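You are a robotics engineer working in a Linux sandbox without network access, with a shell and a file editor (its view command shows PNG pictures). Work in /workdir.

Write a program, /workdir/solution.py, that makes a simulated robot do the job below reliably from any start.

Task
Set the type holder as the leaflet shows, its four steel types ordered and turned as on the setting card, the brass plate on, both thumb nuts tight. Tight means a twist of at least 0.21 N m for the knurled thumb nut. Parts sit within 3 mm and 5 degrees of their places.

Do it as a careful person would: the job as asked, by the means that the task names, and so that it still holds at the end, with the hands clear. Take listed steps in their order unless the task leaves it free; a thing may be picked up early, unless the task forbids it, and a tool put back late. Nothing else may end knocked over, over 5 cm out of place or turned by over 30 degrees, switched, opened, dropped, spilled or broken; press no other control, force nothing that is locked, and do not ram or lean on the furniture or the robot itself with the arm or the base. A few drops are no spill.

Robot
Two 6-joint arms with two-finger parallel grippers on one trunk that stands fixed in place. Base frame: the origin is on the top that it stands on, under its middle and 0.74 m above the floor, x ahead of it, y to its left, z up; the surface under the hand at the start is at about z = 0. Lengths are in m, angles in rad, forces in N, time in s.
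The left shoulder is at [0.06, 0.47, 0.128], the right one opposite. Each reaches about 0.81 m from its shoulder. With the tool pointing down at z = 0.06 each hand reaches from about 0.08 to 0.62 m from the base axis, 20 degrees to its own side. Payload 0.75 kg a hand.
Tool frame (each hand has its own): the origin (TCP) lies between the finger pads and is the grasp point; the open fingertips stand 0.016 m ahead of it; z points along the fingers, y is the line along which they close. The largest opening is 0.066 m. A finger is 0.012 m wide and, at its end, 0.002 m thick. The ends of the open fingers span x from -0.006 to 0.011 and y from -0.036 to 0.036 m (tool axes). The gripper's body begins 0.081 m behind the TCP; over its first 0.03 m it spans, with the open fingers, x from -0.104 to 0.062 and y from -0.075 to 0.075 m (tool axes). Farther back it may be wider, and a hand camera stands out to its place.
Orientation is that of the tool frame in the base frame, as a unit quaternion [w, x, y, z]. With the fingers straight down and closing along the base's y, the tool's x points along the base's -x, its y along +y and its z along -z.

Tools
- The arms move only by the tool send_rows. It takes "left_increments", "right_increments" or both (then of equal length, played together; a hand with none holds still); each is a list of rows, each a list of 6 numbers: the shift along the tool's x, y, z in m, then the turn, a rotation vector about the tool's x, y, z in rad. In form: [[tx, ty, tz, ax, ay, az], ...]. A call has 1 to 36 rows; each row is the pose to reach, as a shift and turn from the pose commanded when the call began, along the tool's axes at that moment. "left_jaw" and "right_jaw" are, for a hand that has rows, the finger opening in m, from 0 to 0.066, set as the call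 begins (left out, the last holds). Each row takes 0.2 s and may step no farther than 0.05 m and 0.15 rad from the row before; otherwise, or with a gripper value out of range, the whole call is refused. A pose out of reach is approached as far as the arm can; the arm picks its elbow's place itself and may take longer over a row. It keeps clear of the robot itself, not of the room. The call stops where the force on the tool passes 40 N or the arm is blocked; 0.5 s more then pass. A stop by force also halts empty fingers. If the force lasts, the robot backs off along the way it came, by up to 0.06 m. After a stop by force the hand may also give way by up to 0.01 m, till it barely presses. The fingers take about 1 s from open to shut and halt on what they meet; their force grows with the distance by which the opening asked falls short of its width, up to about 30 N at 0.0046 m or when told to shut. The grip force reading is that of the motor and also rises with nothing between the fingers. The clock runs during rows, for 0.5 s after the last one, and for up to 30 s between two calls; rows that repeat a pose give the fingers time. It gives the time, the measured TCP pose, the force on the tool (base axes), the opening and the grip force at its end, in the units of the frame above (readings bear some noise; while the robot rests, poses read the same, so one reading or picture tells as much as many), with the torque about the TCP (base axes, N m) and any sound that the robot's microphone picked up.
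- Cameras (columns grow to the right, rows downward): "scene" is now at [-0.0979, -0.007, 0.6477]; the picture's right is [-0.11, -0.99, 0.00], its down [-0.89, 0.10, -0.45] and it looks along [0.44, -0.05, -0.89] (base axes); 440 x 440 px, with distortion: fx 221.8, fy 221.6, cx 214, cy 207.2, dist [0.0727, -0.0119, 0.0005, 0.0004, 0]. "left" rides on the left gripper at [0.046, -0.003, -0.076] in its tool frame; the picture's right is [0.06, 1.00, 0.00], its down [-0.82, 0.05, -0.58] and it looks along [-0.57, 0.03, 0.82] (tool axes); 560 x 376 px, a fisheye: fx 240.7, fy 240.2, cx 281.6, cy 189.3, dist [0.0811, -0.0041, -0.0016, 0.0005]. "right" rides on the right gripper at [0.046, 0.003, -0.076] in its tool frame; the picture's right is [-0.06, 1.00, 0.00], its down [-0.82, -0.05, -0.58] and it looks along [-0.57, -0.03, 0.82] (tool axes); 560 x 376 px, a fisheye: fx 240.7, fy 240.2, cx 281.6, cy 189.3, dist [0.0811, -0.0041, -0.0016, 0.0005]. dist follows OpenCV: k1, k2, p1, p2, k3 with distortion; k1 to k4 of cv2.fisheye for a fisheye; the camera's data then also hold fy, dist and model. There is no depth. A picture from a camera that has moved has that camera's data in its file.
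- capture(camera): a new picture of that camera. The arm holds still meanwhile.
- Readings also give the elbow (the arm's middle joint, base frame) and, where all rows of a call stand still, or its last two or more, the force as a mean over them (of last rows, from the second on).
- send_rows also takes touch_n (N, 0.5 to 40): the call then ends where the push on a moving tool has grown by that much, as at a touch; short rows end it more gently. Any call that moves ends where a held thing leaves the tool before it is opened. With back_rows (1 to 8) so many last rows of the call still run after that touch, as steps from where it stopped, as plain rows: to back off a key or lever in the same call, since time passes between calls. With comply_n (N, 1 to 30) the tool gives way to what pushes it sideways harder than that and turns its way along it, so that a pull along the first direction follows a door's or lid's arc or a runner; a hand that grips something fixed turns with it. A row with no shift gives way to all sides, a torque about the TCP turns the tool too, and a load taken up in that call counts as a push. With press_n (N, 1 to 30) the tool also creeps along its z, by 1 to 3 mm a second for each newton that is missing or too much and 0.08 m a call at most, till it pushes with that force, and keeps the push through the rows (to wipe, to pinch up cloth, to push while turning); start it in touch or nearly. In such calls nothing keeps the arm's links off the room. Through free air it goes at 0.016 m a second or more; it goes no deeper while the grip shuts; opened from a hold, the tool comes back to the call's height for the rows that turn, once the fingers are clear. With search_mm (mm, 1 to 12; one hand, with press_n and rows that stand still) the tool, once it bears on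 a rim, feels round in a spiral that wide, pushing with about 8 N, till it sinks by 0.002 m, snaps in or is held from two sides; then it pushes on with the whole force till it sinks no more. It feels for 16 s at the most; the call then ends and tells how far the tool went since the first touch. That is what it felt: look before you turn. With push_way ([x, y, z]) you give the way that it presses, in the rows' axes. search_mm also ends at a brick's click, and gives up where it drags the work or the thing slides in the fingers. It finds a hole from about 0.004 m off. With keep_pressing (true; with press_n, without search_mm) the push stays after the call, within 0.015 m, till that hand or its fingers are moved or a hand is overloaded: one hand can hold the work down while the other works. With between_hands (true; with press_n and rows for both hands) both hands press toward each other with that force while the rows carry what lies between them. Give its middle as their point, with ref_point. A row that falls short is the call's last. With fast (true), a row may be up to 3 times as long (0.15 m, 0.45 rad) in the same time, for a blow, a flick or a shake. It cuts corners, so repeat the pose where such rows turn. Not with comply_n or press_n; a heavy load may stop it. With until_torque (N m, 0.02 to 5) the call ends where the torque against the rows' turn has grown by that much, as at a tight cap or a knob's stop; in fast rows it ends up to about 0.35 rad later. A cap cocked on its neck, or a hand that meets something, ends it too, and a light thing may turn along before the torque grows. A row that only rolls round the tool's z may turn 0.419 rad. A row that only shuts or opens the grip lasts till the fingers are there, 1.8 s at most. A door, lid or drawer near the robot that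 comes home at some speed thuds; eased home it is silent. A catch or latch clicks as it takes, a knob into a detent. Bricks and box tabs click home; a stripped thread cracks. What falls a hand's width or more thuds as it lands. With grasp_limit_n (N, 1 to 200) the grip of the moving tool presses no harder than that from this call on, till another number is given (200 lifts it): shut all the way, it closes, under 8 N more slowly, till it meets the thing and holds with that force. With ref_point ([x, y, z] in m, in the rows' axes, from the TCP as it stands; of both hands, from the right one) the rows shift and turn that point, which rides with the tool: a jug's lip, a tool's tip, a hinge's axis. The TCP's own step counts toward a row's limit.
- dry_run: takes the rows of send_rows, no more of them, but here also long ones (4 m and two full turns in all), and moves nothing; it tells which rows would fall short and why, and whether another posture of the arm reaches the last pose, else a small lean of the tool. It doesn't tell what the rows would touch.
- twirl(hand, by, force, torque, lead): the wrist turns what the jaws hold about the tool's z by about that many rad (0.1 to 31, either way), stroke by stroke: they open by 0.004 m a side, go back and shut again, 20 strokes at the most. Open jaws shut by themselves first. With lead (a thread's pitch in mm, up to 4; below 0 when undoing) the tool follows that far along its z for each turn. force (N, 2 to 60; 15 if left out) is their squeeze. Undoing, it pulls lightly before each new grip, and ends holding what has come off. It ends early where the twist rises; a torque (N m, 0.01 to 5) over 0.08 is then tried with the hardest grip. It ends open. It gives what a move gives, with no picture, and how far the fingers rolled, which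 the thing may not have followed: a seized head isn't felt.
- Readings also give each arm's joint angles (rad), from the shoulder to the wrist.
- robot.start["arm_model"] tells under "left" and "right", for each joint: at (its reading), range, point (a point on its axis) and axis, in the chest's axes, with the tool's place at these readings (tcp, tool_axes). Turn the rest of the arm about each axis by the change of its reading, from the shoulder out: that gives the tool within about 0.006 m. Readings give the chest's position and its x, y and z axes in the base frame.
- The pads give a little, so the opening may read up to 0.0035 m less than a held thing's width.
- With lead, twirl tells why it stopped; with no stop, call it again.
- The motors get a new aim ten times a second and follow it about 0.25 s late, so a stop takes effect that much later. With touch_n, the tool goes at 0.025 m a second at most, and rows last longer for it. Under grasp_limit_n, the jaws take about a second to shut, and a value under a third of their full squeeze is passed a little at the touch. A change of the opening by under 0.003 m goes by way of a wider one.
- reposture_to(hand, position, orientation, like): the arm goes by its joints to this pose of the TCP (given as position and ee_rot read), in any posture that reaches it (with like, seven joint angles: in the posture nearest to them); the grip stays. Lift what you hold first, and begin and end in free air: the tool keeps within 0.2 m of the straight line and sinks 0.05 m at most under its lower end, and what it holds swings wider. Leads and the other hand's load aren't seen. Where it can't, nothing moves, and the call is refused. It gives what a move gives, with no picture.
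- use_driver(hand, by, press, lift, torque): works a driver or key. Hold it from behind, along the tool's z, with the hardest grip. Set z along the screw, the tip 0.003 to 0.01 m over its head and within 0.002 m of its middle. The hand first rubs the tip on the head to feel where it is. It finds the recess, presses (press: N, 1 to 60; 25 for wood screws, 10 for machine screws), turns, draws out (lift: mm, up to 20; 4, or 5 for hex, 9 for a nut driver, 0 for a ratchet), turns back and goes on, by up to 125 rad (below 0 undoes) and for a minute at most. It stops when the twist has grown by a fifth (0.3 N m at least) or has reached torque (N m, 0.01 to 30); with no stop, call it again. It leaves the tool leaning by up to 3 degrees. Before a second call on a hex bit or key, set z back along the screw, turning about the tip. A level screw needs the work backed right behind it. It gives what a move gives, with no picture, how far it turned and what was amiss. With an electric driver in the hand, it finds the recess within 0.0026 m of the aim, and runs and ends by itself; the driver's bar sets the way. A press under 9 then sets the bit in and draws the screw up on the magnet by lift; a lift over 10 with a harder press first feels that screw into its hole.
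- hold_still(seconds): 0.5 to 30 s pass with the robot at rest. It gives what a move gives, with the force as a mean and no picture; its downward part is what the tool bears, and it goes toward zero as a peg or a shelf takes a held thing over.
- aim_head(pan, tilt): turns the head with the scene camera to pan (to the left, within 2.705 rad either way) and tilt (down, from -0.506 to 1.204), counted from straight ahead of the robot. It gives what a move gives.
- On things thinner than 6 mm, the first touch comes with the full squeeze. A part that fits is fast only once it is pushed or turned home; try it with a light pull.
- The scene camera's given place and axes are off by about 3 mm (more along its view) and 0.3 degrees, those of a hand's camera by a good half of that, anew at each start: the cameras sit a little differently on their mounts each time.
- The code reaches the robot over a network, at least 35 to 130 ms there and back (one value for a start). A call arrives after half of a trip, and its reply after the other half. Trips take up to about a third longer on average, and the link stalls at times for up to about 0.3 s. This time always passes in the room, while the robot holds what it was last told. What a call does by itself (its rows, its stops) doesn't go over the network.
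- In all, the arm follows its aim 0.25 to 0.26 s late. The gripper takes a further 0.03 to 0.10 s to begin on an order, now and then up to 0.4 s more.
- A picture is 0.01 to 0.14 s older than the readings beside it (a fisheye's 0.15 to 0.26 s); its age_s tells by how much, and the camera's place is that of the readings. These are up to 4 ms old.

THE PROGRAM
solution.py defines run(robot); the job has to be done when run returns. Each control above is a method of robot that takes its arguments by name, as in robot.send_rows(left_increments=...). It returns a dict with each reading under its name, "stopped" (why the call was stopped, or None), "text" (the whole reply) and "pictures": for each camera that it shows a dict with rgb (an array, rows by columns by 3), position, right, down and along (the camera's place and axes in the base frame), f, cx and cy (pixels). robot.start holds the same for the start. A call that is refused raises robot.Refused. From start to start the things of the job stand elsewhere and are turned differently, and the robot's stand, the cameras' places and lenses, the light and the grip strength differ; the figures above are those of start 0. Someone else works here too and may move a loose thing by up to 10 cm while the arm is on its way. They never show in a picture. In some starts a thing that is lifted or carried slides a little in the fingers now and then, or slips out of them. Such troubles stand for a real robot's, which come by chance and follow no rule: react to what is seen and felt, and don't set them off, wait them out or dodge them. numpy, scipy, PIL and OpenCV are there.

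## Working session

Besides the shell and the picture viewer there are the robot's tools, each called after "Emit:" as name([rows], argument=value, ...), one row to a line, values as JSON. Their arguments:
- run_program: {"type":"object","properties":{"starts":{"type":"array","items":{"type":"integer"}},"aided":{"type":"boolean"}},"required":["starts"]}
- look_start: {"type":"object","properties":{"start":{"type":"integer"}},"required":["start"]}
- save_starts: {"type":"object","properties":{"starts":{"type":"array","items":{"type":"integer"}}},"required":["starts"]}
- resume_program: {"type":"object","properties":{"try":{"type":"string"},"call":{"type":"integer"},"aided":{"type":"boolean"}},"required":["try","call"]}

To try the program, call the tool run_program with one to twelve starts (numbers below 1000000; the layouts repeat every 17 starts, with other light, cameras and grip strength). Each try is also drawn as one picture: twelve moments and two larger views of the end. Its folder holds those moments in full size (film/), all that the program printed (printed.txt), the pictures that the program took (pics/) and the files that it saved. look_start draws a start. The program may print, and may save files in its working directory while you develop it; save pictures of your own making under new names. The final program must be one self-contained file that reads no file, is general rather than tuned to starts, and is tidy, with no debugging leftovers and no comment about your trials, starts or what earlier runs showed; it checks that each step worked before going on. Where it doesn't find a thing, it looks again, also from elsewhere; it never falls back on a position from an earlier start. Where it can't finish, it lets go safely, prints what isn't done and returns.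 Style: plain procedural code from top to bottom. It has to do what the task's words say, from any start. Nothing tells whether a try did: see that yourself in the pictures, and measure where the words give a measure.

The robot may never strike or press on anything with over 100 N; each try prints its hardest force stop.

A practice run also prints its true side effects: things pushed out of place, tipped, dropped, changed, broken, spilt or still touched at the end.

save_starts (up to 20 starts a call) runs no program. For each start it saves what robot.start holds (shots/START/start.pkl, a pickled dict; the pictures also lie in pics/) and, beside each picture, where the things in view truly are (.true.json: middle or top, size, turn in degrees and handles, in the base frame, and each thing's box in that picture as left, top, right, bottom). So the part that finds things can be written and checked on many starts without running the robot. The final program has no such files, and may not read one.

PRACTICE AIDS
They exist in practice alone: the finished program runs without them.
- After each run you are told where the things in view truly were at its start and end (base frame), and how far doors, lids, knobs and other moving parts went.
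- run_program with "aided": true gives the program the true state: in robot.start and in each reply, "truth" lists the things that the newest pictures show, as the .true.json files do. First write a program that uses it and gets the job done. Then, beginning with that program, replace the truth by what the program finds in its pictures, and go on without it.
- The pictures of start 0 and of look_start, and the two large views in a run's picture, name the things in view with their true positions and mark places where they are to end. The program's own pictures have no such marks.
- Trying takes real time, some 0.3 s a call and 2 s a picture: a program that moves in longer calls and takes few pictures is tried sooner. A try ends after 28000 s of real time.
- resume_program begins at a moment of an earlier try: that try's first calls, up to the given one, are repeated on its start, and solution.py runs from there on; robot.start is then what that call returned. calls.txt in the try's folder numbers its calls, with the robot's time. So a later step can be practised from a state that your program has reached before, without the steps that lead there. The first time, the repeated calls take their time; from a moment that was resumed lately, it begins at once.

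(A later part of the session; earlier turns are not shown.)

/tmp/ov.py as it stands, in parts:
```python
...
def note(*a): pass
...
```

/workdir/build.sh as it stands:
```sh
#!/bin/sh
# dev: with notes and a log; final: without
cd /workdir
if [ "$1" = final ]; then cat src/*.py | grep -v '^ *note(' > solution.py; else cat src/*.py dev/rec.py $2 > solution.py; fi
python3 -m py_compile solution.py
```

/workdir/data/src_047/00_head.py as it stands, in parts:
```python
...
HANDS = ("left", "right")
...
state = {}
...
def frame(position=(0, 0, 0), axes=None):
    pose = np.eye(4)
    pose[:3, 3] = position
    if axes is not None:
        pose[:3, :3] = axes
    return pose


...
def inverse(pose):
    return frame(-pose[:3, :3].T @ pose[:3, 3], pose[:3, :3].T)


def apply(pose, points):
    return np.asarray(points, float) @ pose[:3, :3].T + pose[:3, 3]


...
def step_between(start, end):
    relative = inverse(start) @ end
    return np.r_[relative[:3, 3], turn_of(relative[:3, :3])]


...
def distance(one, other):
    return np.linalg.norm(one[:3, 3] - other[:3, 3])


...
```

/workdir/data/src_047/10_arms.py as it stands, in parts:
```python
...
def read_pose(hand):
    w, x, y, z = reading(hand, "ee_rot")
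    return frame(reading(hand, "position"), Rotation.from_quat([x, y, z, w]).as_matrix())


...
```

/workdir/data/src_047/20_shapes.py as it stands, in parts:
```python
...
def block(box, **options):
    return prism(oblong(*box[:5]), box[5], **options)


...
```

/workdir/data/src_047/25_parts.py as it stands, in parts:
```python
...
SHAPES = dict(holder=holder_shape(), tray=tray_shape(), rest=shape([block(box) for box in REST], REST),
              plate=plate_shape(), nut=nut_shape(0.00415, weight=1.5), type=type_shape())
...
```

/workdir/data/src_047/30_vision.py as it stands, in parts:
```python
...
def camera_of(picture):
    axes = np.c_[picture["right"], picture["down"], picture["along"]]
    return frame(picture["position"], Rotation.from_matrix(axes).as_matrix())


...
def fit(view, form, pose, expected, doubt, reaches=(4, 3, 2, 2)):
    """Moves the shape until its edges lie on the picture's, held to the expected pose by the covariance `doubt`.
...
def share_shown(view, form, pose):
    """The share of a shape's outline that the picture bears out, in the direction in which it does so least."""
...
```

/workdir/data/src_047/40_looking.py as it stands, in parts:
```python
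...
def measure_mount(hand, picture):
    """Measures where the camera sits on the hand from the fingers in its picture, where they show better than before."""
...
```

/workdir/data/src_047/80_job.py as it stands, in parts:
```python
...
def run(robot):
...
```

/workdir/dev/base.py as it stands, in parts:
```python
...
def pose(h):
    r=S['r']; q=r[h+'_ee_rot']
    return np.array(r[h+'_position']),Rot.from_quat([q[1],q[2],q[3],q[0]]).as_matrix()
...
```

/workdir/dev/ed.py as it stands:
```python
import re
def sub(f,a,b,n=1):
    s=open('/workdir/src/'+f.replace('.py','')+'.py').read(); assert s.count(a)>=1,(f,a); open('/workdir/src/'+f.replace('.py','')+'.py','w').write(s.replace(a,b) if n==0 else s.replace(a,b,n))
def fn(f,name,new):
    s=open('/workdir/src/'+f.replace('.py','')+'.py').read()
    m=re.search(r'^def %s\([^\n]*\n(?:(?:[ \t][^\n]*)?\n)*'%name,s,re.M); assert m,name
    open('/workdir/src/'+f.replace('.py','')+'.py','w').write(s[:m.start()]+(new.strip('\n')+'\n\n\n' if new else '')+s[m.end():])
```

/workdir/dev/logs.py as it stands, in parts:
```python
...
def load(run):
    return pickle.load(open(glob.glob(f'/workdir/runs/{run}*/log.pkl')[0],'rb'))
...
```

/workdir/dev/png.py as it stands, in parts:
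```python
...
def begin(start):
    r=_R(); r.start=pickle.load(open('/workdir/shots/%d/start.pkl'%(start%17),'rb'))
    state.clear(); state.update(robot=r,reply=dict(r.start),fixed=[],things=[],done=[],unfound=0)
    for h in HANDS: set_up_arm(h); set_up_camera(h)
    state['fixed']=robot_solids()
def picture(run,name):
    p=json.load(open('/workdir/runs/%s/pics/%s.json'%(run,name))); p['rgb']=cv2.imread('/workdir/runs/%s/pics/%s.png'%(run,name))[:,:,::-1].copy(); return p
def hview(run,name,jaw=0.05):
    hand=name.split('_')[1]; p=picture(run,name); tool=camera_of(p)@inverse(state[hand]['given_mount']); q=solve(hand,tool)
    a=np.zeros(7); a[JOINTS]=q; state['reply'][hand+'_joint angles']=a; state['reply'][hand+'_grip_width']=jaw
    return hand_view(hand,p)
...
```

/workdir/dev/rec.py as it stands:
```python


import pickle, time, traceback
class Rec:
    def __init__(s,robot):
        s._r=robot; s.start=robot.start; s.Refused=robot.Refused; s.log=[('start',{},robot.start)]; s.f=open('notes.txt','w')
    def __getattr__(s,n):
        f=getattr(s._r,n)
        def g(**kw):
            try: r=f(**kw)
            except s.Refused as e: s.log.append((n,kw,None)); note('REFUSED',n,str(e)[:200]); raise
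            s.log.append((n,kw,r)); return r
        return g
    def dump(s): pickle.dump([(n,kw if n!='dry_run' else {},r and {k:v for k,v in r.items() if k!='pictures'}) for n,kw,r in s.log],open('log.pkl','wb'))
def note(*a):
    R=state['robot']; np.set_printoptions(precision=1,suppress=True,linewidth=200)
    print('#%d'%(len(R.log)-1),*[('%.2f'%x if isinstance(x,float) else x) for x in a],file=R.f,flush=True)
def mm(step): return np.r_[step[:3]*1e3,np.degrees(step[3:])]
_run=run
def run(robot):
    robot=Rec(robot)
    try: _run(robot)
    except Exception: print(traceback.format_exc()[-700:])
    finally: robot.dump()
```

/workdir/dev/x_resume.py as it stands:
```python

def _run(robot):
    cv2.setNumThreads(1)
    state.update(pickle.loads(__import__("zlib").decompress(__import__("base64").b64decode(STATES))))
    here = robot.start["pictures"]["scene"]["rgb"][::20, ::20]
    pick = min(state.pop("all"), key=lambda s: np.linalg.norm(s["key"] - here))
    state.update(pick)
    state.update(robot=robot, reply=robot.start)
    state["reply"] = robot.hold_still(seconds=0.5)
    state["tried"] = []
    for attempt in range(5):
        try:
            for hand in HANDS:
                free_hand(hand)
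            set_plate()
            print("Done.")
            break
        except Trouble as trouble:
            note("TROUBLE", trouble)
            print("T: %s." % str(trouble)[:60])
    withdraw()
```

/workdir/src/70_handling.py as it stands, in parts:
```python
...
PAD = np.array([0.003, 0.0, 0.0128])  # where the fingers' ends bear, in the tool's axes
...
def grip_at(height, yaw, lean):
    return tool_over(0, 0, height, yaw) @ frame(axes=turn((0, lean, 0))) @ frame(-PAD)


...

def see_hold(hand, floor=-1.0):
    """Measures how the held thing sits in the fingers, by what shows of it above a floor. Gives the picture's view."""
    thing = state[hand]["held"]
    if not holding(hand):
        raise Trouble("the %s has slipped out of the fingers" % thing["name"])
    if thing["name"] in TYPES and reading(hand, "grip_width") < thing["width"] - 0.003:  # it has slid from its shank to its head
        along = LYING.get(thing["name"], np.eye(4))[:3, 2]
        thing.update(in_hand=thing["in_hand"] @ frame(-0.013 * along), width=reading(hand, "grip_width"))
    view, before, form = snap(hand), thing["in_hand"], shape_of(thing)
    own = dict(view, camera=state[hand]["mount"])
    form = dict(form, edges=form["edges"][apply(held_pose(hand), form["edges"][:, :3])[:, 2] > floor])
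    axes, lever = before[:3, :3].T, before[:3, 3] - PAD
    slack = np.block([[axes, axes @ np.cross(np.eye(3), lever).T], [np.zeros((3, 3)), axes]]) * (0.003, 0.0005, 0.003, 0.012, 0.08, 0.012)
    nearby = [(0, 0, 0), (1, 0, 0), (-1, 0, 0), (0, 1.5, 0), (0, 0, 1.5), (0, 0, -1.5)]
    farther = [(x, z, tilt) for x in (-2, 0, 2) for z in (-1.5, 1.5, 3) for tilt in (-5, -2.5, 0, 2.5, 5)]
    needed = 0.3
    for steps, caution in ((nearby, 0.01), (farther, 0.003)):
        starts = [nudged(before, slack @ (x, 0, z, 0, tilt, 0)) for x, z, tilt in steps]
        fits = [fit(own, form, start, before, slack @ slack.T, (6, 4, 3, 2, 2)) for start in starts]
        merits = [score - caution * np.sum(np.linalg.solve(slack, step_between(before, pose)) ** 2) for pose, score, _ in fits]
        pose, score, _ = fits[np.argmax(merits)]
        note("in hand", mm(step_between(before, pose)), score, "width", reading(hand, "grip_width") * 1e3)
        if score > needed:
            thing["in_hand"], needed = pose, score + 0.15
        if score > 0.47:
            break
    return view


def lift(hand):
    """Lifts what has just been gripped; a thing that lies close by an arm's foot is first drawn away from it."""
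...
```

```bash
cd /workdir && nproc; cat > /tmp/t2.py <<'EOF'
exec(open('/workdir/dev/png.py').read())
import re,base64,zlib
from multiprocessing import Pool
form=SHAPES['plate']
def slack_of(start):
    axes,lever=start[:3,:3].T,start[:3,3]-PAD
    return np.block([[axes, axes @ np.cross(np.eye(3), lever).T], [np.zeros((3, 3)), axes]]) * (0.003, 0.0005, 0.003, 0.012, 0.08, 0.012)
def scan(run,name,hand,jaw):
    v=hview(run,name,jaw); own=dict(v,camera=state[hand]['mount'])
    best=max((fit(own,form,s,s,slack_of(s)@slack_of(s).T,(6,4,3,2,2)) for s in [inverse(grip_at(0.003,np.pi/2,t)) for t in np.arange(-0.8,0.81,0.1)]),key=lambda r:r[1])[0]
    res=[]
    for along in np.arange(-0.021,0.0211,0.003):
        s=best@frame((0,along,0)); pose,score,_=fit(own,form,s,s,slack_of(s)@slack_of(s).T,(4,3,2,2))
        pad=apply(inverse(pose),PAD); res.append((share_shown(own,form,pose),score,pad[1]*1e3,np.degrees(np.arctan2(pose[2,1],-pose[2,2]))))
    res.sort(reverse=True); out=[]
    for r in res:
        if all(abs(r[2]-o[2])>1.0 for o in out): out.append(r)
    return '%s %s t%.0f '%(run[4:],name,out[0][3])+' | '.join('%.2f %.2f y%.1f'%o[:3] for o in out[:4])
def one(run):
    d='/workdir/runs/'+run; begin(int(run.split('start')[1]))
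    L=pickle.load(open(d+'/log.pkl','rb')); state['reply']=dict(L[0][2])
    for h in HANDS:
        p=picture(run,'000_'+h); given=inverse(read_pose(h))@camera_of(p); state[h].update(given_mount=given,mount=given,mount_score=0.3); measure_mount(h,p)
    caps=[i for i,(n,kw,r) in enumerate(L) if n=='capture']
    files=[os.path.basename(f)[:-4] for f in sorted(glob.glob(d+'/pics/*.png'),key=lambda f:int(os.path.basename(f).split('_')[0])) if not os.path.basename(f).startswith('000')]
    for h in HANDS:
        state['reply'][h+'_grip_width']=0.05; measure_mount(h,picture(run,[f for f in files if h in f][0]))
    out=[]; on=False
    for line in open(d+'/notes.txt'):
        if ' take ' in line: on=' take plate' in line
        if on and 'in hand' in line:
            c=int(line.split()[0][1:]); k=max(i for i,x in enumerate(caps) if x<=c); name=files[k]; w=float(line.split()[-1])/1e3
            if w>0.025: out.append(scan(run,name,name.split('_')[1],w)+'   <- '+line.split('in hand')[1].split(']')[0].strip())
    return '\n'.join(out)
if __name__=='__main__':
    runs=sorted(os.path.basename(d) for d in glob.glob('/workdir/runs/036_*'))
    with Pool(4) as p:
        for r in p.map(one,runs): print(r)
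    ns={}; exec(open('/workdir/dev/x_states.py').read(),ns); S=pickle.loads(zlib.decompress(base64.b64decode(ns['STATES']))); begin(3)
    here=picture('048_start3','399_scene')['rgb'][::20,::20]; pick=min(S['all'],key=lambda s: np.linalg.norm(s['key']-here))
    state['left'].update(mount=pick['left']['mount'],given_mount=pick['left']['given_mount'])
    for name in ('461_left','466_left','470_left','477_left','482_left','492_left','510_left'): print(scan('048_start3',name,'left',0.0316))
EOF
time python3 /tmp/t2.py
```

```text
2
start125 298_right t0 0.48 0.62 y0.7 | 0.22 0.57 y-1.4 | 0.17 0.53 y1.9 | 0.14 0.50 y-11.3   <- [ 0.  -0.7 -0.2  0.   0.  -0.2
start125 303_right t0 0.36 0.57 y0.2 | 0.23 0.55 y-2.1 | 0.20 0.49 y10.2 | 0.19 0.49 y-11.4   <- [ 0.   0.4 -0.3 -0.3 -0.   0.
start125 307_right t0 0.45 0.58 y0.4 | 0.33 0.55 y-1.9 | 0.25 0.49 y10.6 | 0.19 0.47 y-15.7   <- [-0.1 -0.2  0.3  0.1  0.   0.
start125 314_right t0 0.35 0.61 y-0.2 | 0.28 0.57 y-3.6 | 0.16 0.52 y11.0 | 0.16 0.50 y-9.5   <- [ 0.  -0.6  0.   0.4  0.1  0.
start126 273_right t-0 0.48 0.62 y-1.2 | 0.22 0.56 y-2.9 | 0.15 0.50 y-12.6 | 0.13 0.52 y0.7   <- [ 0.1  1.7  0.6  0.3 -0.  -0.3
start126 279_right t0 0.40 0.55 y-0.4 | 0.24 0.51 y-3.0 | 0.21 0.48 y-5.4 | 0.19 0.46 y-11.9   <- [-0.  -0.8  0.4 -0.3  0.   0.
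start126 282_right t0 0.45 0.56 y-0.8 | 0.27 0.52 y-2.7 | 0.20 0.46 y-15.4 | 0.18 0.46 y10.6   <- [-0.   0.4 -0.1 -0.  -0.   0.
start126 286_right t-0 0.37 0.62 y-1.1 | 0.23 0.56 y-4.8 | 0.15 0.52 y-7.4 | 0.15 0.51 y19.1   <- [ 0.   0.3 -0.3  0.3  0.  -0.
start127 318_right t-0 0.34 0.54 y1.2 | 0.19 0.51 y-1.1 | 0.18 0.47 y-11.2 | 0.15 0.50 y-4.4   <- [ 0.1 -1.1 -1.5 -0.1  0.  -0.1
start127 323_right t-0 0.40 0.51 y1.4 | 0.24 0.45 y-10.7 | 0.22 0.47 y-1.8 | 0.17 0.44 y15.3   <- [-0.  -0.4  0.8 -0.   0.   0.1
start127 327_right t0 0.42 0.54 y1.1 | 0.24 0.42 y3.7 | 0.19 0.47 y-1.5 | 0.17 0.45 y-3.7   <- [-0.   0.2  0.  -0.2  0.  -0.
start127 332_right t1 0.41 0.59 y1.5 | 0.25 0.57 y-1.6 | 0.19 0.55 y-3.3 | 0.17 0.50 y13.1   <- [ 0.  -0.5 -0.1 -0.8  0.   0.3
start128 306_right t-1 0.34 0.53 y-1.4 | 0.17 0.46 y-13.5 | 0.16 0.49 y-6.9 | 0.15 0.51 y-4.9   <- [ 0.2  1.1 -0.3  0.  -0.  -0.5
start128 311_right t-0 0.39 0.50 y-0.8 | 0.23 0.44 y-13.4 | 0.19 0.47 y-4.6 | 0.18 0.42 y-17.3   <- [ 0.  -1.   0.7 -0.  -0.  -0.
start128 316_right t-0 0.42 0.51 y-1.1 | 0.26 0.44 y10.9 | 0.24 0.47 y-5.3 | 0.23 0.41 y2.2   <- [ 0.   0.2 -0.1  0.1  0.   0.1
start128 321_right t-1 0.39 0.57 y-0.8 | 0.24 0.53 y-4.0 | 0.17 0.48 y10.8 | 0.15 0.49 y1.2   <- [-0.1 -0.1 -0.2  0.3  0.   0.1
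start129 269_right t-0 0.34 0.59 y-1.9 | 0.22 0.56 y-4.2 | 0.16 0.50 y-12.5 | 0.15 0.53 y-5.7   <- [ 0.1  0.4  0.2  0.2  0.1 -0.3
start129 275_right t0 0.44 0.56 y-1.1 | 0.24 0.46 y-13.1 | 0.24 0.48 y-4.0 | 0.21 0.43 y2.1   <- [-0.1 -0.8  0.5 -0.3 -0.   0.
start129 279_right t0 0.46 0.59 y-1.4 | 0.23 0.46 y-17.5 | 0.22 0.47 y8.5 | 0.19 0.45 y-12.1   <- [ 0.1  0.2 -0.2  0.1 -0.   0.
start129 286_right t1 0.42 0.65 y-1.5 | 0.26 0.61 y-4.5 | 0.17 0.52 y10.0 | 0.16 0.53 y-21.9   <- [-0.  -0.   0.1 -1.4  0.1  0.
start130 265_right t-1 0.38 0.59 y1.6 | 0.24 0.56 y0.1 | 0.24 0.56 y2.9 | 0.14 0.48 y-9.7   <- [ 0.2 -1.9  0.1  0.4 -0.   0.1
start130 271_right t-0 0.47 0.62 y1.8 | 0.26 0.57 y-0.0 | 0.19 0.50 y-14.0 | 0.18 0.49 y-17.1   <- [ 0.  -0.2 -0.1 -0.2 -0.   0.
start130 275_right t-0 0.41 0.57 y1.9 | 0.27 0.54 y0.4 | 0.16 0.48 y4.9 | 0.16 0.47 y-11.0   <- [-0.1 -0.1  0.3 -0.  -0.   0.
start130 282_right t-0 0.43 0.61 y1.6 | 0.43 0.60 y2.9 | 0.24 0.57 y0.2 | 0.18 0.50 y-14.0   <- [ 0.   0.2 -0.2  0.2  0.  -0.
start130 287_right t-1 0.34 0.53 y1.8 | 0.24 0.46 y3.9 | 0.22 0.47 y-8.8 | 0.18 0.50 y-1.6   <- [-0.  -0.   0.2  0.2  0.  -0.
start130 291_right t-1 0.40 0.63 y2.1 | 0.29 0.61 y-0.4 | 0.20 0.54 y-18.7 | 0.20 0.54 y14.3   <- [ 0.  -0.2 -0.1  0.4  0.  -0.
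start131 367_right t8 0.36 0.55 y-3.0 | 0.18 0.51 y-9.3 | 0.15 0.52 y-6.6 | 0.15 0.47 y-19.1   <- [ 0.   3.1 -0.3  0.5 -0.   0.5
start131 373_right t8 0.35 0.50 y-2.2 | 0.30 0.49 y-5.1 | 0.26 0.42 y0.4 | 0.17 0.44 y-14.7   <- [-0.1 -0.3  0.4 -0.3  0.   0.1
start131 377_right t8 0.43 0.55 y-2.6 | 0.20 0.48 y-5.8 | 0.18 0.45 y10.9 | 0.18 0.47 y-8.0   <- [ 0.  -0.2 -0.2  0.2 -0.   0.1
start131 384_right t7 0.35 0.59 y-2.2 | 0.23 0.57 y-6.3 | 0.20 0.55 y-8.5 | 0.17 0.53 y0.1   <- [-0.  -0.3  0.9  1.   0.  -0.5
start132 318_right t9 0.49 0.62 y-0.9 | 0.22 0.55 y-2.7 | 0.20 0.53 y-5.2 | 0.16 0.50 y1.7   <- [ 0.1 -0.2  0.1 -0.3 -0.   0.
start132 324_right t9 0.45 0.57 y-0.5 | 0.23 0.48 y1.9 | 0.17 0.49 y-2.9 | 0.15 0.46 y-10.4   <- [-0.  -0.5 -3.3 -0.3  0.   0.
start132 328_right t9 0.45 0.57 y-0.3 | 0.25 0.48 y9.4 | 0.24 0.47 y-16.6 | 0.20 0.46 y2.1   <- [-0.  -0.1  0.   0.  -0.   0.
start132 334_right t8 0.43 0.63 y-0.3 | 0.31 0.60 y-1.6 | 0.22 0.56 y3.2 | 0.22 0.52 y-22.9   <- [ 0.   0.1  0.   0.7  0.  -0.
start133 276_right t0 0.37 0.57 y0.4 | 0.28 0.54 y1.4 | 0.20 0.53 y-1.2 | 0.17 0.48 y-11.0   <- [ 0.   1.  -0.8 -0.3 -0.  -0.2
start133 282_right t0 0.39 0.52 y1.5 | 0.32 0.53 y-1.4 | 0.19 0.45 y-10.8 | 0.17 0.47 y-3.5   <- [ 0.   1.7  0.1 -0.4  0.   0.1
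start133 285_right t0 0.43 0.53 y1.5 | 0.21 0.49 y-1.0 | 0.19 0.46 y5.8 | 0.17 0.44 y10.0   <- [-0.1 -2.8  0.8  0.5 -0.  -0.
start133 291_right t0 0.34 0.60 y0.2 | 0.22 0.57 y-3.4 | 0.15 0.53 y4.1 | 0.13 0.51 y-15.0   <- [ 0.   1.3 -0.6 -0.2 -0.  -0.1
start134 266_left t18 0.38 0.58 y-0.2 | 0.34 0.59 y-2.2 | 0.20 0.51 y-14.5 | 0.17 0.49 y11.5   <- [ 0.1 -1.4 -0.5  0.2  0.  -0.1
start134 272_left t18 0.39 0.63 y-1.7 | 0.38 0.62 y0.1 | 0.26 0.54 y-14.2 | 0.24 0.52 y11.8   <- [-0.  -1.3  0.2  0.2  0.  -0.1
start134 276_left t18 0.45 0.64 y0.1 | 0.41 0.63 y-1.4 | 0.25 0.54 y-14.2 | 0.23 0.52 y11.8   <- [ 0.   1.5  0.  -0.1 -0.  -0.
start134 283_left t18 0.39 0.64 y0.2 | 0.33 0.61 y-2.7 | 0.29 0.58 y3.3 | 0.24 0.55 y-22.8   <- [ 0.   0.   0.1 -0.   0.   0.1
start135 276_right t-1 0.38 0.58 y-1.2 | 0.24 0.56 y-3.1 | 0.18 0.48 y-12.9 | 0.17 0.54 y-5.2   <- [ 0.2  1.2 -0.8 -0.   0.1  0.2
start135 282_right t-0 0.42 0.52 y-0.2 | 0.28 0.47 y9.0 | 0.27 0.50 y-3.9 | 0.24 0.45 y-17.0   <- [-0.  -1.  -1.7 -0.2  0.  -0.1
start135 286_right t-0 0.42 0.53 y-0.6 | 0.22 0.49 y-4.5 | 0.22 0.46 y-12.5 | 0.18 0.42 y2.6   <- [-0.   0.4 -0.2 -0.   0.   0.
start135 293_right t-0 0.41 0.61 y-0.6 | 0.29 0.57 y-3.6 | 0.15 0.50 y10.9 | 0.14 0.51 y-20.0   <- [-0.  -0.  -0.2 -0.1  0.  -0.2
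start136 474_right t0 0.51 0.64 y-2.5 | 0.25 0.59 y-4.3 | 0.19 0.53 y-12.9 | 0.14 0.54 y-6.2   <- [ 0.1  1.9 -0.2 -0.2  0.   0.
start136 479_right t1 0.47 0.61 y-1.8 | 0.23 0.55 y-4.1 | 0.20 0.49 y-13.9 | 0.19 0.49 y-18.2   <- [ 0.  -0.6 -2.3 -0.3  0.  -0.
start136 483_right t1 0.47 0.59 y-2.3 | 0.28 0.54 y-4.4 | 0.19 0.48 y4.2 | 0.18 0.49 y-7.6   <- [-0.   0.3  0.  -0.1 -0.  -0.
start136 489_right t0 0.41 0.62 y-1.7 | 0.24 0.59 y-3.6 | 0.20 0.54 y19.6 | 0.16 0.53 y-0.1   <- [-0.  -0.5  0.1  0.2  0.   0.
start3 461_left t5 0.34 0.60 y1.6 | 0.32 0.56 y15.3 | 0.29 0.55 y-10.6 | 0.26 0.58 y-0.3
start3 466_left t-17 0.41 0.62 y0.2 | 0.29 0.57 y-13.5 | 0.29 0.57 y-1.7 | 0.21 0.53 y-22.2
start3 470_left t-29 0.36 0.62 y-11.7 | 0.24 0.58 y-10.3 | 0.18 0.50 y15.6 | 0.17 0.52 y0.1
start3 477_left t-30 0.39 0.65 y-16.2 | 0.30 0.63 y-14.2 | 0.25 0.54 y9.9 | 0.24 0.56 y-3.7
start3 482_left t-30 0.33 0.65 y-16.3 | 0.30 0.65 y-14.0 | 0.26 0.55 y10.1 | 0.21 0.55 y12.0
start3 492_left t-32 0.44 0.66 y-14.0 | 0.42 0.65 y-16.2 | 0.35 0.56 y12.0 | 0.26 0.55 y10.0
start3 510_left t-34 0.33 0.62 y-15.9 | 0.27 0.54 y10.1 | 0.21 0.58 y-10.9 | 0.21 0.57 y-2.6
real	0m12.597s
user	0m21.686s
sys	0m0.941s
```

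```bash
cd /workdir && python3 - <<'EOF'
exec(open('/workdir/dev/ed.py').read())
sub('70_handling', '''def see_hold(hand, floor=-1.0):
''', '''def slid_along(view, form, pose, doubt):
    """The held plate's pose, set right along its length, which only its few cross edges tell."""
    starts = [pose @ frame((0, y, 0)) for y in np.arange(-7, 8) * 0.003]
    fits = [fit(view, form, start, start, doubt) for start in starts]
    merits = [score and score + share_shown(view, form, found) - 4 * distance(pose, found) for found, score, _ in fits]
    note("slid", step_between(pose, fits[np.argmax(merits)][0])[1] * 1e3, max(merits), merits[7])
    return pose @ frame((0, step_between(pose, fits[np.argmax(merits)][0])[1], 0))


def see_hold(hand, floor=-1.0):
''')
sub('70_handling', '''        if score > 0.47:
            break
    return view
''', '''        if score > 0.47:
            break
    if thing["name"] == "plate" and score > 0.3 and abs(before[1, 1]) < 0.7:
        thing["in_hand"] = slid_along(own, form, thing["in_hand"], slack @ slack.T)
    return view
''')
EOF
./build.sh dev "dev/x_states.py dev/x_resume.py"
```

```text
(no output)
```

Emit:
resume_program(try="038_start3", call=359)

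```text
start 3: the program ran to its end; ended at 466 s after 79 calls; force stops 0; side effects: none; picture: runs/049_start3/film.png
truly, at the start (base frame, m): steel type middle [0.339, 0.423, 0.021], turned -147.0 degrees; steel type middle [0.127, 0.008, 0.021], turned -97.0 degrees; steel type middle [0.345, 0.314, 0.021], turned 132.0 degrees; steel type middle [0.299, 0.225, 0.021], turned -5.0 degrees; brass retaining plate middle [0.163, -0.19, 0.017], turned -90.0 degrees; knurled thumb nut middle [0.37, 0.128, 0.008], turned -130.0 degrees; knurled thumb nut middle [0.085, -0.233, 0.008], turned 109.0 degrees; setting card middle [0.491, 0.354, 0.089], turned -109.0 degrees; type holder leaflet middle [0.46, -0.129, 0.133], turned -86.0 degrees
truly, at the end (base frame, m): steel type middle [0.198, 0.031, 0.045], turned -90.0 degrees; steel type middle [0.198, 0.057, 0.045], turned -90.0 degrees; steel type middle [0.198, 0.083, 0.045], turned -90.0 degrees; steel type middle [0.198, 0.109, 0.045], turned -90.0 degrees; brass retaining plate middle [0.198, 0.069, 0.053], turned -90.0 degrees; knurled thumb nut middle [0.37, 0.128, 0.008], turned -130.0 degrees; knurled thumb nut middle [0.085, -0.233, 0.008], turned 109.0 degrees; setting card middle [0.491, 0.354, 0.089], turned -109.0 degrees
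T: no hand can grip the plate.
Done.
```

```bash
cd /workdir && d=$(ls -d runs/*_start3 | tail -1); echo $d; sed -n '10,60p' $d/notes.txt | cut -c1-170
```

```text
runs/049_start3
#34 plate seen [  70.7 -121.    -0.6] [19.4  0.3  0.6] 0.75 flat [  70.1 -121.7    0. ]
#47 take plate left direct 0.48 lean 0.15 [  70.7 -121.     3.6] [199.1  69.1  50. ] 32.00
#51 locate plate [ 1.8  0.6 -3.4 -0.4 -0.4 -0.2] 0.79
#54 close in [-1.  -1.5 -2.1  0.2 -0.2 -0.2] 2.23 [0.5, -8.9, 0.1]
#56 locate plate [ 0.1 -0.4  0.4  0.1 -0.2  0. ] 0.77
#58 shut plate left [-1.4  0.1  0.3  0.  -0.5 -0.2] 31.80 29.50
#60 in hand [-0.  -1.   0.1 -2.7 -0.  -0.1] 0.60 width 31.90
#60 slid 2.31 0.92 0.92
#65 in hand [-0.  -1.8 -0.6 -7.1  0.   0.1] 0.64 width 31.80
#65 slid 0.04 1.06 1.06
#65 holder [-0.7  1.1  0.4  0.2  0.1  0.1] 0.63
#69 in hand [ 0.   1.1 -0.1  0.1  0.  -0. ] 0.66 width 31.80
#69 slid 0.01 1.14 1.14
#69 holder [-0.   0.1  0.   0.   0.1 -0. ] 0.69
#69 off [ 1.1  0.7 25.9  0.3 -0.1  0.2]
#70 settled [-0.  -0.4 24.2 -0.1  0.1  0.2]
#71 lowered [-0.4  0.2 13.8  0.1  0.1  0.1] [0.5, 1.8, -0.4]
#72 after [ 0.4  0.1  0.  -0.1 -0.1  0.1] [-0.1, 0.9, 5.2]
#73 in hand [-0.   0.6  0.1 -0.4 -0.   0. ] 0.64 width 31.80
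#73 slid 0.01 1.06 1.06
#73 holder [ 0.2 -0.4  0.2 -0.   0.   0. ] 0.75
#73 seen after [ 0.1  1.  -0.1 -0.4 -0.1  0.1]
#76 holder [-0.1  0.  -0.2  0.   0.   0. ] 0.82
#76 seated plate [ 0.1 -0.3  0.2 -0.4  0.   0.1] 0.70
```

```bash
cd /workdir && cat > /tmp/t3.py <<'EOF'
exec(open('/tmp/t2.py').read().split("if __name__")[0])
note=lambda *a:None
ns={}; exec(open('/workdir/dev/x_states.py').read(),ns); S=pickle.loads(zlib.decompress(base64.b64decode(ns['STATES']))); begin(3)
here=picture('048_start3','399_scene')['rgb'][::20,::20]; pick=min(S['all'],key=lambda s: np.linalg.norm(s['key']-here))
state['left'].update(mount=pick['left']['mount'],given_mount=pick['left']['given_mount'])
thing=dict(name='plate',in_hand=inverse(grip_at(0.005,np.pi/2,0.1)),width=0.0318); state['left']['held']=thing
held_pose=lambda h: frame((0,0,1))
for name in ('461_left','466_left','470_left','477_left','482_left','492_left','510_left'):
    snap=lambda h: hview('048_start3',name,0.0316)
    t=time.time(); see_hold('left'); p=thing['in_hand']; print(name,apply(inverse(p),PAD)*1e3,np.degrees(np.arctan2(p[2,1],-p[2,2])).round(),round(time.time()-t,2))
EOF
python3 /tmp/t3.py; ./build.sh final; wc -l solution.py; awk 'length>140{print FILENAME": "FNR": "length}' solution.py; python3 - <<'EOF'
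import ast,re
s=open('/workdir/solution.py').read(); t=ast.parse(s)
names=[n.name for n in t.body if isinstance(n,(ast.FunctionDef,ast.ClassDef))]
for n in t.body:
    if isinstance(n,ast.Assign):
        for x in ast.walk(n.targets[0]):
            if isinstance(x,ast.Name): names.append(x.id)
    if isinstance(n,(ast.Import,ast.ImportFrom)): names+=[a.asname or a.name for a in n.names]
print('unused',[n for n in set(names) if len(re.findall(r'\b%s\b'%n,s))<2])
print(re.findall(r'note\(|open\(|pickle|truth|mm\(',s))
for f in [n for n in ast.walk(t) if isinstance(n,ast.FunctionDef)]:
    st={x.id for x in ast.walk(f) if isinstance(x,ast.Name) and isinstance(x.ctx,ast.Store)}; ld={x.id for x in ast.walk(f) if isinstance(x,ast.Name) and isinstance(x.ctx,ast.Load)}
    if st-ld-{'_'}: print(f.name,st-ld-{'_'})
EOF
cp -r src data/src_050; cp solution.py data/final_050.py
```

```text
461_left [-0.0294  1.5792  5.229 ] 5.0 0.16
466_left [-0.0798  0.1923  5.4036] -17.0 0.18
470_left [ -0.0019 -11.7452   4.3925] -28.0 0.17
477_left [ -0.0607 -16.2477   3.5555] -30.0 0.17
482_left [ -0.0464 -16.0583   3.5283] -30.0 0.17
492_left [  0.0234 -14.0327   3.7662] -32.0 0.16
510_left [ -0.0379 -15.9292   3.0116] -34.0 0.18
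1922 solution.py
unused []
[]
```

Emit:
run_program(starts=[149,150,151,152,153,154,155,156,157,158,159,160])

```text
start 149: the program ran to its end; ended at 992 s after 611 calls; force stops 0; side effects: none; picture: runs/050_start149/film.png
truly, at the start (base frame, m): steel type middle [0.039, 0.247, 0.021], turned 151.0 degrees; steel type middle [0.373, -0.056, 0.021], turned 167.0 degrees; steel type middle [0.413, 0.059, 0.021], turned 134.0 degrees; steel type middle [0.427, 0.4, 0.021], turned -175.0 degrees; brass retaining plate middle [0.263, -0.19, 0.017], turned -90.0 degrees; knurled thumb nut middle [0.386, -0.309, 0.008], turned 7.0 degrees; knurled thumb nut middle [0.423, -0.015, 0.008], turned -2.0 degrees; type holder leaflet middle [0.586, -0.146, 0.133], turned -98.0 degrees; setting card middle [0.553, 0.304, 0.089], turned -91.0 degrees
truly, at the end (base frame, m): steel type middle [0.298, 0.031, 0.045], turned -90.0 degrees; steel type middle [0.298, 0.057, 0.045], turned -90.0 degrees; steel type middle [0.298, 0.083, 0.045], turned -90.0 degrees; steel type middle [0.298, 0.109, 0.045], turned -90.0 degrees; brass retaining plate middle [0.297, 0.07, 0.053], turned -90.0 degrees; knurled thumb nut middle [0.298, 0.155, 0.064], turned 38.0 degrees; knurled thumb nut middle [0.298, -0.015, 0.064], turned -33.0 degrees; setting card middle [0.553, 0.304, 0.089], turned -91.0 degrees
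The nut is tight: it bore 0.29 N m.
The nut is tight: it bore 0.28 N m.
Done.

start 150: the program ran to its end; ended at 938 s after 625 calls; force stops 0; side effects: none; picture: runs/050_start150/film.png
truly, at the start (base frame, m): steel type middle [0.016, 0.266, 0.021], turned 98.0 degrees; steel type middle [0.38, -0.104, 0.021], turned 177.0 degrees; steel type middle [0.135, 0.237, 0.021], turned -56.0 degrees; steel type middle [0.167, 0.177, 0.021], turned 121.0 degrees; brass retaining plate middle [0.213, -0.24, 0.017], turned -90.0 degrees; knurled thumb nut middle [0.052, -0.183, 0.008], turned 25.0 degrees; knurled thumb nut middle [0.377, 0.01, 0.008], turned 92.0 degrees; type holder leaflet middle [0.548, -0.244, 0.133], turned -82.0 degrees; setting card middle [0.425, 0.284, 0.089], turned -113.0 degrees
truly, at the end (base frame, m): steel type middle [0.248, -0.019, 0.045], turned -90.0 degrees; steel type middle [0.248, 0.007, 0.045], turned -90.0 degrees; steel type middle [0.248, 0.033, 0.045], turned -90.0 degrees; steel type middle [0.248, 0.059, 0.045], turned -90.0 degrees; brass retaining plate middle [0.248, 0.021, 0.053], turned -90.0 degrees; knurled thumb nut middle [0.248, 0.105, 0.064], turned 180.0 degrees; knurled thumb nut middle [0.248, -0.065, 0.064], turned 95.0 degrees; setting card middle [0.425, 0.284, 0.089], turned -113.0 degrees; type holder leaflet middle [0.548, -0.244, 0.133], turned -82.0 degrees
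The nut is tight: it bore 0.33 N m.
Trouble: the nut does not sit in its place.
The nut is tight: it bore 0.29 N m.
Done.

start 151: the program ran to its end; ended at 1014 s after 714 calls; force stops 0; side effects: none; picture: runs/050_start151/film.png
truly, at the start (base frame, m): steel type middle [0.31, 0.477, 0.021], turned -45.0 degrees; steel type middle [0.305, 0.246, 0.021], turned -110.0 degrees; steel type middle [0.095, 0.122, 0.021], turned -29.0 degrees; steel type middle [0.266, 0.099, 0.021], turned -173.0 degrees; brass retaining plate middle [0.163, -0.14, 0.017], turned -90.0 degrees; knurled thumb nut middle [0.326, 0.148, 0.008], turned 82.0 degrees; knurled thumb nut middle [0.296, -0.089, 0.008], turned 109.0 degrees; setting card middle [0.485, 0.307, 0.089], turned -97.0 degrees; type holder leaflet middle [0.474, -0.077, 0.133], turned -90.0 degrees
truly, at the end (base frame, m): steel type middle [0.198, 0.081, 0.045], turned -90.0 degrees; steel type middle [0.198, 0.107, 0.045], turned -90.0 degrees; steel type middle [0.198, 0.133, 0.045], turned -90.0 degrees; steel type middle [0.198, 0.159, 0.045], turned -91.0 degrees; brass retaining plate middle [0.198, 0.121, 0.053], turned -91.0 degrees; knurled thumb nut middle [0.198, 0.205, 0.064], turned 52.0 degrees; knurled thumb nut middle [0.198, 0.035, 0.064], turned 111.0 degrees; setting card middle [0.485, 0.307, 0.089], turned -97.0 degrees
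Trouble: the plate has slipped out of the fingers.
The nut is tight: it bore 0.22 N m.
Trouble: turning the nut was stopped (stopped in row 8 (left hand): the held thing left the tool; the commanded pose is now the measured one).
The nut is tight: it bore 0.24 N m.
Done.

start 152: the program ran to its end; ended at 852 s after 567 calls; force stops 0; side effects: none; picture: runs/050_start152/film.png
truly, at the start (base frame, m): steel type middle [0.318, 0.118, 0.021], turned -121.0 degrees; steel type middle [0.299, 0.013, 0.021], turned -134.0 degrees; steel type middle [0.347, 0.048, 0.021], turned 73.0 degrees; steel type middle [0.362, 0.155, 0.021], turned -84.0 degrees; brass retaining plate middle [0.163, -0.24, 0.017], turned -90.0 degrees; knurled thumb nut middle [0.282, -0.132, 0.008], turned -13.0 degrees; knurled thumb nut middle [0.051, -0.164, 0.008], turned 169.0 degrees; type holder leaflet middle [0.471, -0.275, 0.133], turned -97.0 degrees; setting card middle [0.52, 0.197, 0.089], turned -75.0 degrees
truly, at the end (base frame, m): steel type middle [0.198, -0.019, 0.045], turned -90.0 degrees; steel type middle [0.198, 0.007, 0.045], turned -90.0 degrees; steel type middle [0.198, 0.033, 0.045], turned -90.0 degrees; steel type middle [0.198, 0.059, 0.045], turned -90.0 degrees; brass retaining plate middle [0.198, 0.021, 0.053], turned -90.0 degrees; knurled thumb nut middle [0.198, -0.065, 0.064], turned -11.0 degrees; knurled thumb nut middle [0.198, 0.105, 0.064], turned 12.0 degrees; type holder leaflet middle [0.471, -0.275, 0.133], turned -97.0 degrees
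The nut is tight: it bore 0.33 N m.
The nut is tight: it bore 0.33 N m.
Done.

start 153: the program ran to its end; ended at 862 s after 589 calls; force stops 0; side effects: none; picture: runs/050_start153/film.png
truly, at the start (base frame, m): steel type middle [0.134, -0.033, 0.021], turned -50.0 degrees; steel type middle [0.126, 0.262, 0.021], turned 37.0 degrees; steel type middle [0.141, 0.088, 0.021], turned 11.0 degrees; steel type middle [0.176, 0.005, 0.021], turned 179.0 degrees; brass retaining plate middle [0.213, -0.29, 0.017], turned -90.0 degrees; knurled thumb nut middle [0.302, -0.286, 0.008], turned 73.0 degrees; knurled thumb nut middle [0.333, -0.058, 0.008], turned -88.0 degrees; type holder leaflet middle [0.511, -0.22, 0.133], turned -85.0 degrees; setting card middle [0.522, 0.199, 0.089], turned -73.0 degrees
truly, at the end (base frame, m): steel type middle [0.248, -0.069, 0.045], turned -90.0 degrees; steel type middle [0.248, -0.043, 0.045], turned -90.0 degrees; steel type middle [0.248, -0.017, 0.045], turned -90.0 degrees; steel type middle [0.248, 0.009, 0.045], turned -90.0 degrees; brass retaining plate middle [0.247, -0.029, 0.053], turned -90.0 degrees; knurled thumb nut middle [0.248, 0.055, 0.064], turned 105.0 degrees; knurled thumb nut middle [0.248, -0.115, 0.064], turned -116.0 degrees; type holder leaflet middle [0.511, -0.22, 0.133], turned -85.0 degrees
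The nut is tight: it bore 0.33 N m.
The nut is tight: it bore 0.24 N m.
Done.

start 154: the program ran to its end; ended at 836 s after 554 calls; force stops 0; side effects: none; picture: runs/050_start154/film.png
truly, at the start (base frame, m): steel type middle [0.153, 0.047, 0.021], turned 79.0 degrees; steel type middle [0.339, 0.211, 0.021], turned 65.0 degrees; steel type middle [0.285, 0.131, 0.021], turned 165.0 degrees; steel type middle [0.335, 0.096, 0.021], turned -69.0 degrees; brass retaining plate middle [0.212, -0.29, 0.017], turned -91.0 degrees; knurled thumb nut middle [0.336, -0.046, 0.008], turned 18.0 degrees; knurled thumb nut middle [0.29, -0.38, 0.008], turned -18.0 degrees; type holder leaflet middle [0.539, -0.273, 0.133], turned -83.0 degrees; setting card middle [0.468, 0.126, 0.089], turned -97.0 degrees
truly, at the end (base frame, m): steel type middle [0.248, -0.069, 0.045], turned -90.0 degrees; steel type middle [0.248, -0.043, 0.045], turned -90.0 degrees; steel type middle [0.248, -0.017, 0.045], turned -90.0 degrees; steel type middle [0.248, 0.009, 0.045], turned -90.0 degrees; brass retaining plate middle [0.249, -0.029, 0.053], turned -90.0 degrees; knurled thumb nut middle [0.248, -0.115, 0.064], turned -10.0 degrees; knurled thumb nut middle [0.248, 0.055, 0.064], turned -3.0 degrees; type holder leaflet middle [0.539, -0.273, 0.133], turned -83.0 degrees
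The nut is tight: it bore 0.32 N m.
The nut is tight: it bore 0.35 N m.
Done.

start 155: the program ran to its end; ended at 1038 s after 706 calls; force stops 0; side effects: none; picture: runs/050_start155/film.png
truly, at the start (base frame, m): steel type middle [0.157, 0.091, 0.021], turned -68.0 degrees; steel type middle [0.348, 0.159, 0.021], turned -179.0 degrees; steel type middle [0.085, 0.223, 0.021], turned 44.0 degrees; steel type middle [0.274, 0.516, 0.021], turned 60.0 degrees; brass retaining plate middle [0.213, -0.14, 0.017], turned -90.0 degrees; knurled thumb nut middle [0.131, -0.14, 0.008], turned -102.0 degrees; knurled thumb nut middle [0.273, -0.186, 0.008], turned -81.0 degrees; type holder leaflet middle [0.462, -0.129, 0.133], turned -99.0 degrees; setting card middle [0.538, 0.3, 0.089], turned -91.0 degrees
truly, at the end (base frame, m): steel type middle [0.248, 0.081, 0.045], turned -90.0 degrees; steel type middle [0.248, 0.107, 0.045], turned -90.0 degrees; steel type middle [0.248, 0.133, 0.045], turned -90.0 degrees; steel type middle [0.248, 0.159, 0.045], turned -90.0 degrees; brass retaining plate middle [0.249, 0.12, 0.053], turned -90.0 degrees; knurled thumb nut middle [0.248, 0.035, 0.064], turned -98.0 degrees; knurled thumb nut middle [0.248, 0.205, 0.064], turned -72.0 degrees; setting card middle [0.538, 0.3, 0.089], turned -91.0 degrees
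Trouble: the nut is not where it was.
The nut is tight: it bore 0.27 N m.
The nut is tight: it bore 0.28 N m.
Done.

start 156: the program ran to its end; ended at 1041 s after 679 calls; force stops 0; side effects: none; picture: runs/050_start156/film.png
truly, at the start (base frame, m): steel type middle [0.34, 0.423, 0.021], turned -147.0 degrees; steel type middle [0.127, 0.008, 0.021], turned -97.0 degrees; steel type middle [0.345, 0.313, 0.021], turned 132.0 degrees; steel type middle [0.299, 0.225, 0.021], turned -5.0 degrees; brass retaining plate middle [0.163, -0.19, 0.017], turned -90.0 degrees; knurled thumb nut middle [0.37, 0.128, 0.008], turned -130.0 degrees; knurled thumb nut middle [0.085, -0.233, 0.008], turned 109.0 degrees; type holder leaflet middle [0.46, -0.129, 0.133], turned -86.0 degrees; setting card middle [0.491, 0.354, 0.089], turned -109.0 degrees
truly, at the end (base frame, m): steel type middle [0.198, 0.031, 0.045], turned -90.0 degrees; steel type middle [0.198, 0.057, 0.045], turned -90.0 degrees; steel type middle [0.198, 0.083, 0.045], turned -90.0 degrees; steel type middle [0.198, 0.109, 0.045], turned -90.0 degrees; brass retaining plate middle [0.198, 0.069, 0.053], turned -90.0 degrees; knurled thumb nut middle [0.198, -0.015, 0.064], turned -157.0 degrees; knurled thumb nut middle [0.198, 0.155, 0.064], turned 46.0 degrees; setting card middle [0.491, 0.354, 0.089], turned -109.0 degrees
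The nut is tight: it bore 0.24 N m.
Trouble: the nut is not tight on the plate.
The nut is tight: it bore 0.22 N m.
Done.

start 157: the program ran to its end; ended at 912 s after 612 calls; force stops 0; side effects: none; picture: runs/050_start157/film.png
truly, at the start (base frame, m): steel type middle [0.375, 0.341, 0.021], turned -168.0 degrees; steel type middle [0.407, 0.425, 0.021], turned 59.0 degrees; steel type middle [0.219, 0.036, 0.021], turned 43.0 degrees; steel type middle [0.142, 0.196, 0.021], turned 68.0 degrees; brass retaining plate middle [0.263, -0.19, 0.017], turned -90.0 degrees; knurled thumb nut middle [0.385, -0.082, 0.008], turned 67.0 degrees; knurled thumb nut middle [0.339, -0.22, 0.008], turned 41.0 degrees; type holder leaflet middle [0.573, -0.188, 0.133], turned -96.0 degrees; setting card middle [0.571, 0.345, 0.089], turned -77.0 degrees
truly, at the end (base frame, m): steel type middle [0.298, 0.031, 0.045], turned -90.0 degrees; steel type middle [0.298, 0.057, 0.045], turned -90.0 degrees; steel type middle [0.298, 0.083, 0.045], turned -90.0 degrees; steel type middle [0.298, 0.109, 0.045], turned -90.0 degrees; brass retaining plate middle [0.299, 0.069, 0.053], turned -90.0 degrees; knurled thumb nut middle [0.298, -0.015, 0.064], turned 43.0 degrees; knurled thumb nut middle [0.298, 0.155, 0.064], turned 77.0 degrees; setting card middle [0.571, 0.345, 0.089], turned -77.0 degrees
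The nut is tight: it bore 0.34 N m.
The nut is tight: it bore 0.28 N m.
Done.

start 158: the program ran to its end; ended at 882 s after 607 calls; force stops 0; side effects: none; picture: runs/050_start158/film.png
truly, at the start (base frame, m): steel type middle [0.224, -0.028, 0.021], turned 68.0 degrees; steel type middle [0.191, -0.11, 0.021], turned 168.0 degrees; steel type middle [0.228, -0.091, 0.021], turned -114.0 degrees; steel type middle [0.219, 0.087, 0.021], turned -123.0 degrees; brass retaining plate middle [0.063, -0.29, 0.017], turned -90.0 degrees; knurled thumb nut middle [-0.059, -0.275, 0.008], turned 164.0 degrees; knurled thumb nut middle [0.162, -0.368, 0.008], turned 128.0 degrees; type holder leaflet middle [0.387, -0.341, 0.133], turned -97.0 degrees; setting card middle [0.351, 0.145, 0.089], turned -82.0 degrees
truly, at the end (base frame, m): steel type middle [0.098, -0.069, 0.045], turned -90.0 degrees; steel type middle [0.098, -0.043, 0.045], turned -90.0 degrees; steel type middle [0.098, -0.017, 0.045], turned -90.0 degrees; steel type middle [0.098, 0.009, 0.045], turned -90.0 degrees; brass retaining plate middle [0.098, -0.029, 0.053], turned -90.0 degrees; knurled thumb nut middle [0.098, -0.115, 0.064], turned 107.0 degrees; knurled thumb nut middle [0.098, 0.055, 0.064], turned 162.0 degrees; type holder leaflet middle [0.387, -0.341, 0.133], turned -97.0 degrees; setting card middle [0.351, 0.145, 0.089], turned -82.0 degrees
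The nut is tight: it bore 0.33 N m.
The nut is tight: it bore 0.31 N m.
Done.

start 159: the program ran to its end; ended at 976 s after 622 calls; force stops 0; side effects: none; picture: runs/050_start159/film.png
truly, at the start (base frame, m): steel type middle [0.205, 0.236, 0.021], turned 130.0 degrees; steel type middle [0.188, 0.02, 0.021], turned 79.0 degrees; steel type middle [0.465, 0.154, 0.021], turned 68.0 degrees; steel type middle [0.1, -0.001, 0.021], turned 83.0 degrees; brass retaining plate middle [0.263, -0.29, 0.017], turned -90.0 degrees; knurled thumb nut middle [0.371, -0.231, 0.008], turned 62.0 degrees; knurled thumb nut middle [0.316, -0.175, 0.008], turned -150.0 degrees; type holder leaflet middle [0.583, -0.274, 0.133], turned -90.0 degrees; setting card middle [0.64, 0.193, 0.089], turned -91.0 degrees
truly, at the end (base frame, m): steel type middle [0.298, -0.069, 0.045], turned -90.0 degrees; steel type middle [0.298, -0.043, 0.045], turned -90.0 degrees; steel type middle [0.298, -0.017, 0.045], turned -90.0 degrees; steel type middle [0.298, 0.009, 0.045], turned -90.0 degrees; brass retaining plate middle [0.299, -0.03, 0.053], turned -90.0 degrees; knurled thumb nut middle [0.298, 0.055, 0.064], turned -61.0 degrees; knurled thumb nut middle [0.298, -0.115, 0.064], turned 154.0 degrees
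The nut is tight: it bore 0.35 N m.
The nut is tight: it bore 0.33 N m.
Done.

start 160: the program ran to its end; ended at 905 s after 581 calls; force stops 0; side effects: none; picture: runs/050_start160/film.png
truly, at the start (base frame, m): steel type middle [0.409, 0.195, 0.021], turned 87.0 degrees; steel type middle [0.38, -0.013, 0.021], turned 76.0 degrees; steel type middle [0.292, 0.331, 0.021], turned 59.0 degrees; steel type middle [0.371, 0.102, 0.021], turned -16.0 degrees; brass retaining plate middle [0.26, -0.289, 0.017], turned -87.0 degrees; knurled thumb nut middle [0.223, -0.112, 0.008], turned 15.0 degrees; knurled thumb nut middle [0.424, -0.193, 0.008], turned 55.0 degrees; setting card middle [0.569, 0.258, 0.089], turned -94.0 degrees; type holder leaflet middle [0.581, -0.29, 0.133], turned -84.0 degrees
truly, at the end (base frame, m): steel type middle [0.298, -0.069, 0.045], turned -90.0 degrees; steel type middle [0.298, -0.043, 0.045], turned -90.0 degrees; steel type middle [0.298, -0.017, 0.045], turned -90.0 degrees; steel type middle [0.298, 0.009, 0.045], turned -90.0 degrees; brass retaining plate middle [0.298, -0.029, 0.053], turned -90.0 degrees; knurled thumb nut middle [0.298, -0.115, 0.064], turned 18.0 degrees; knurled thumb nut middle [0.298, 0.055, 0.064], turned 47.0 degrees
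The nut is tight: it bore 0.31 N m.
The nut is tight: it bore 0.34 N m.
Done.
```

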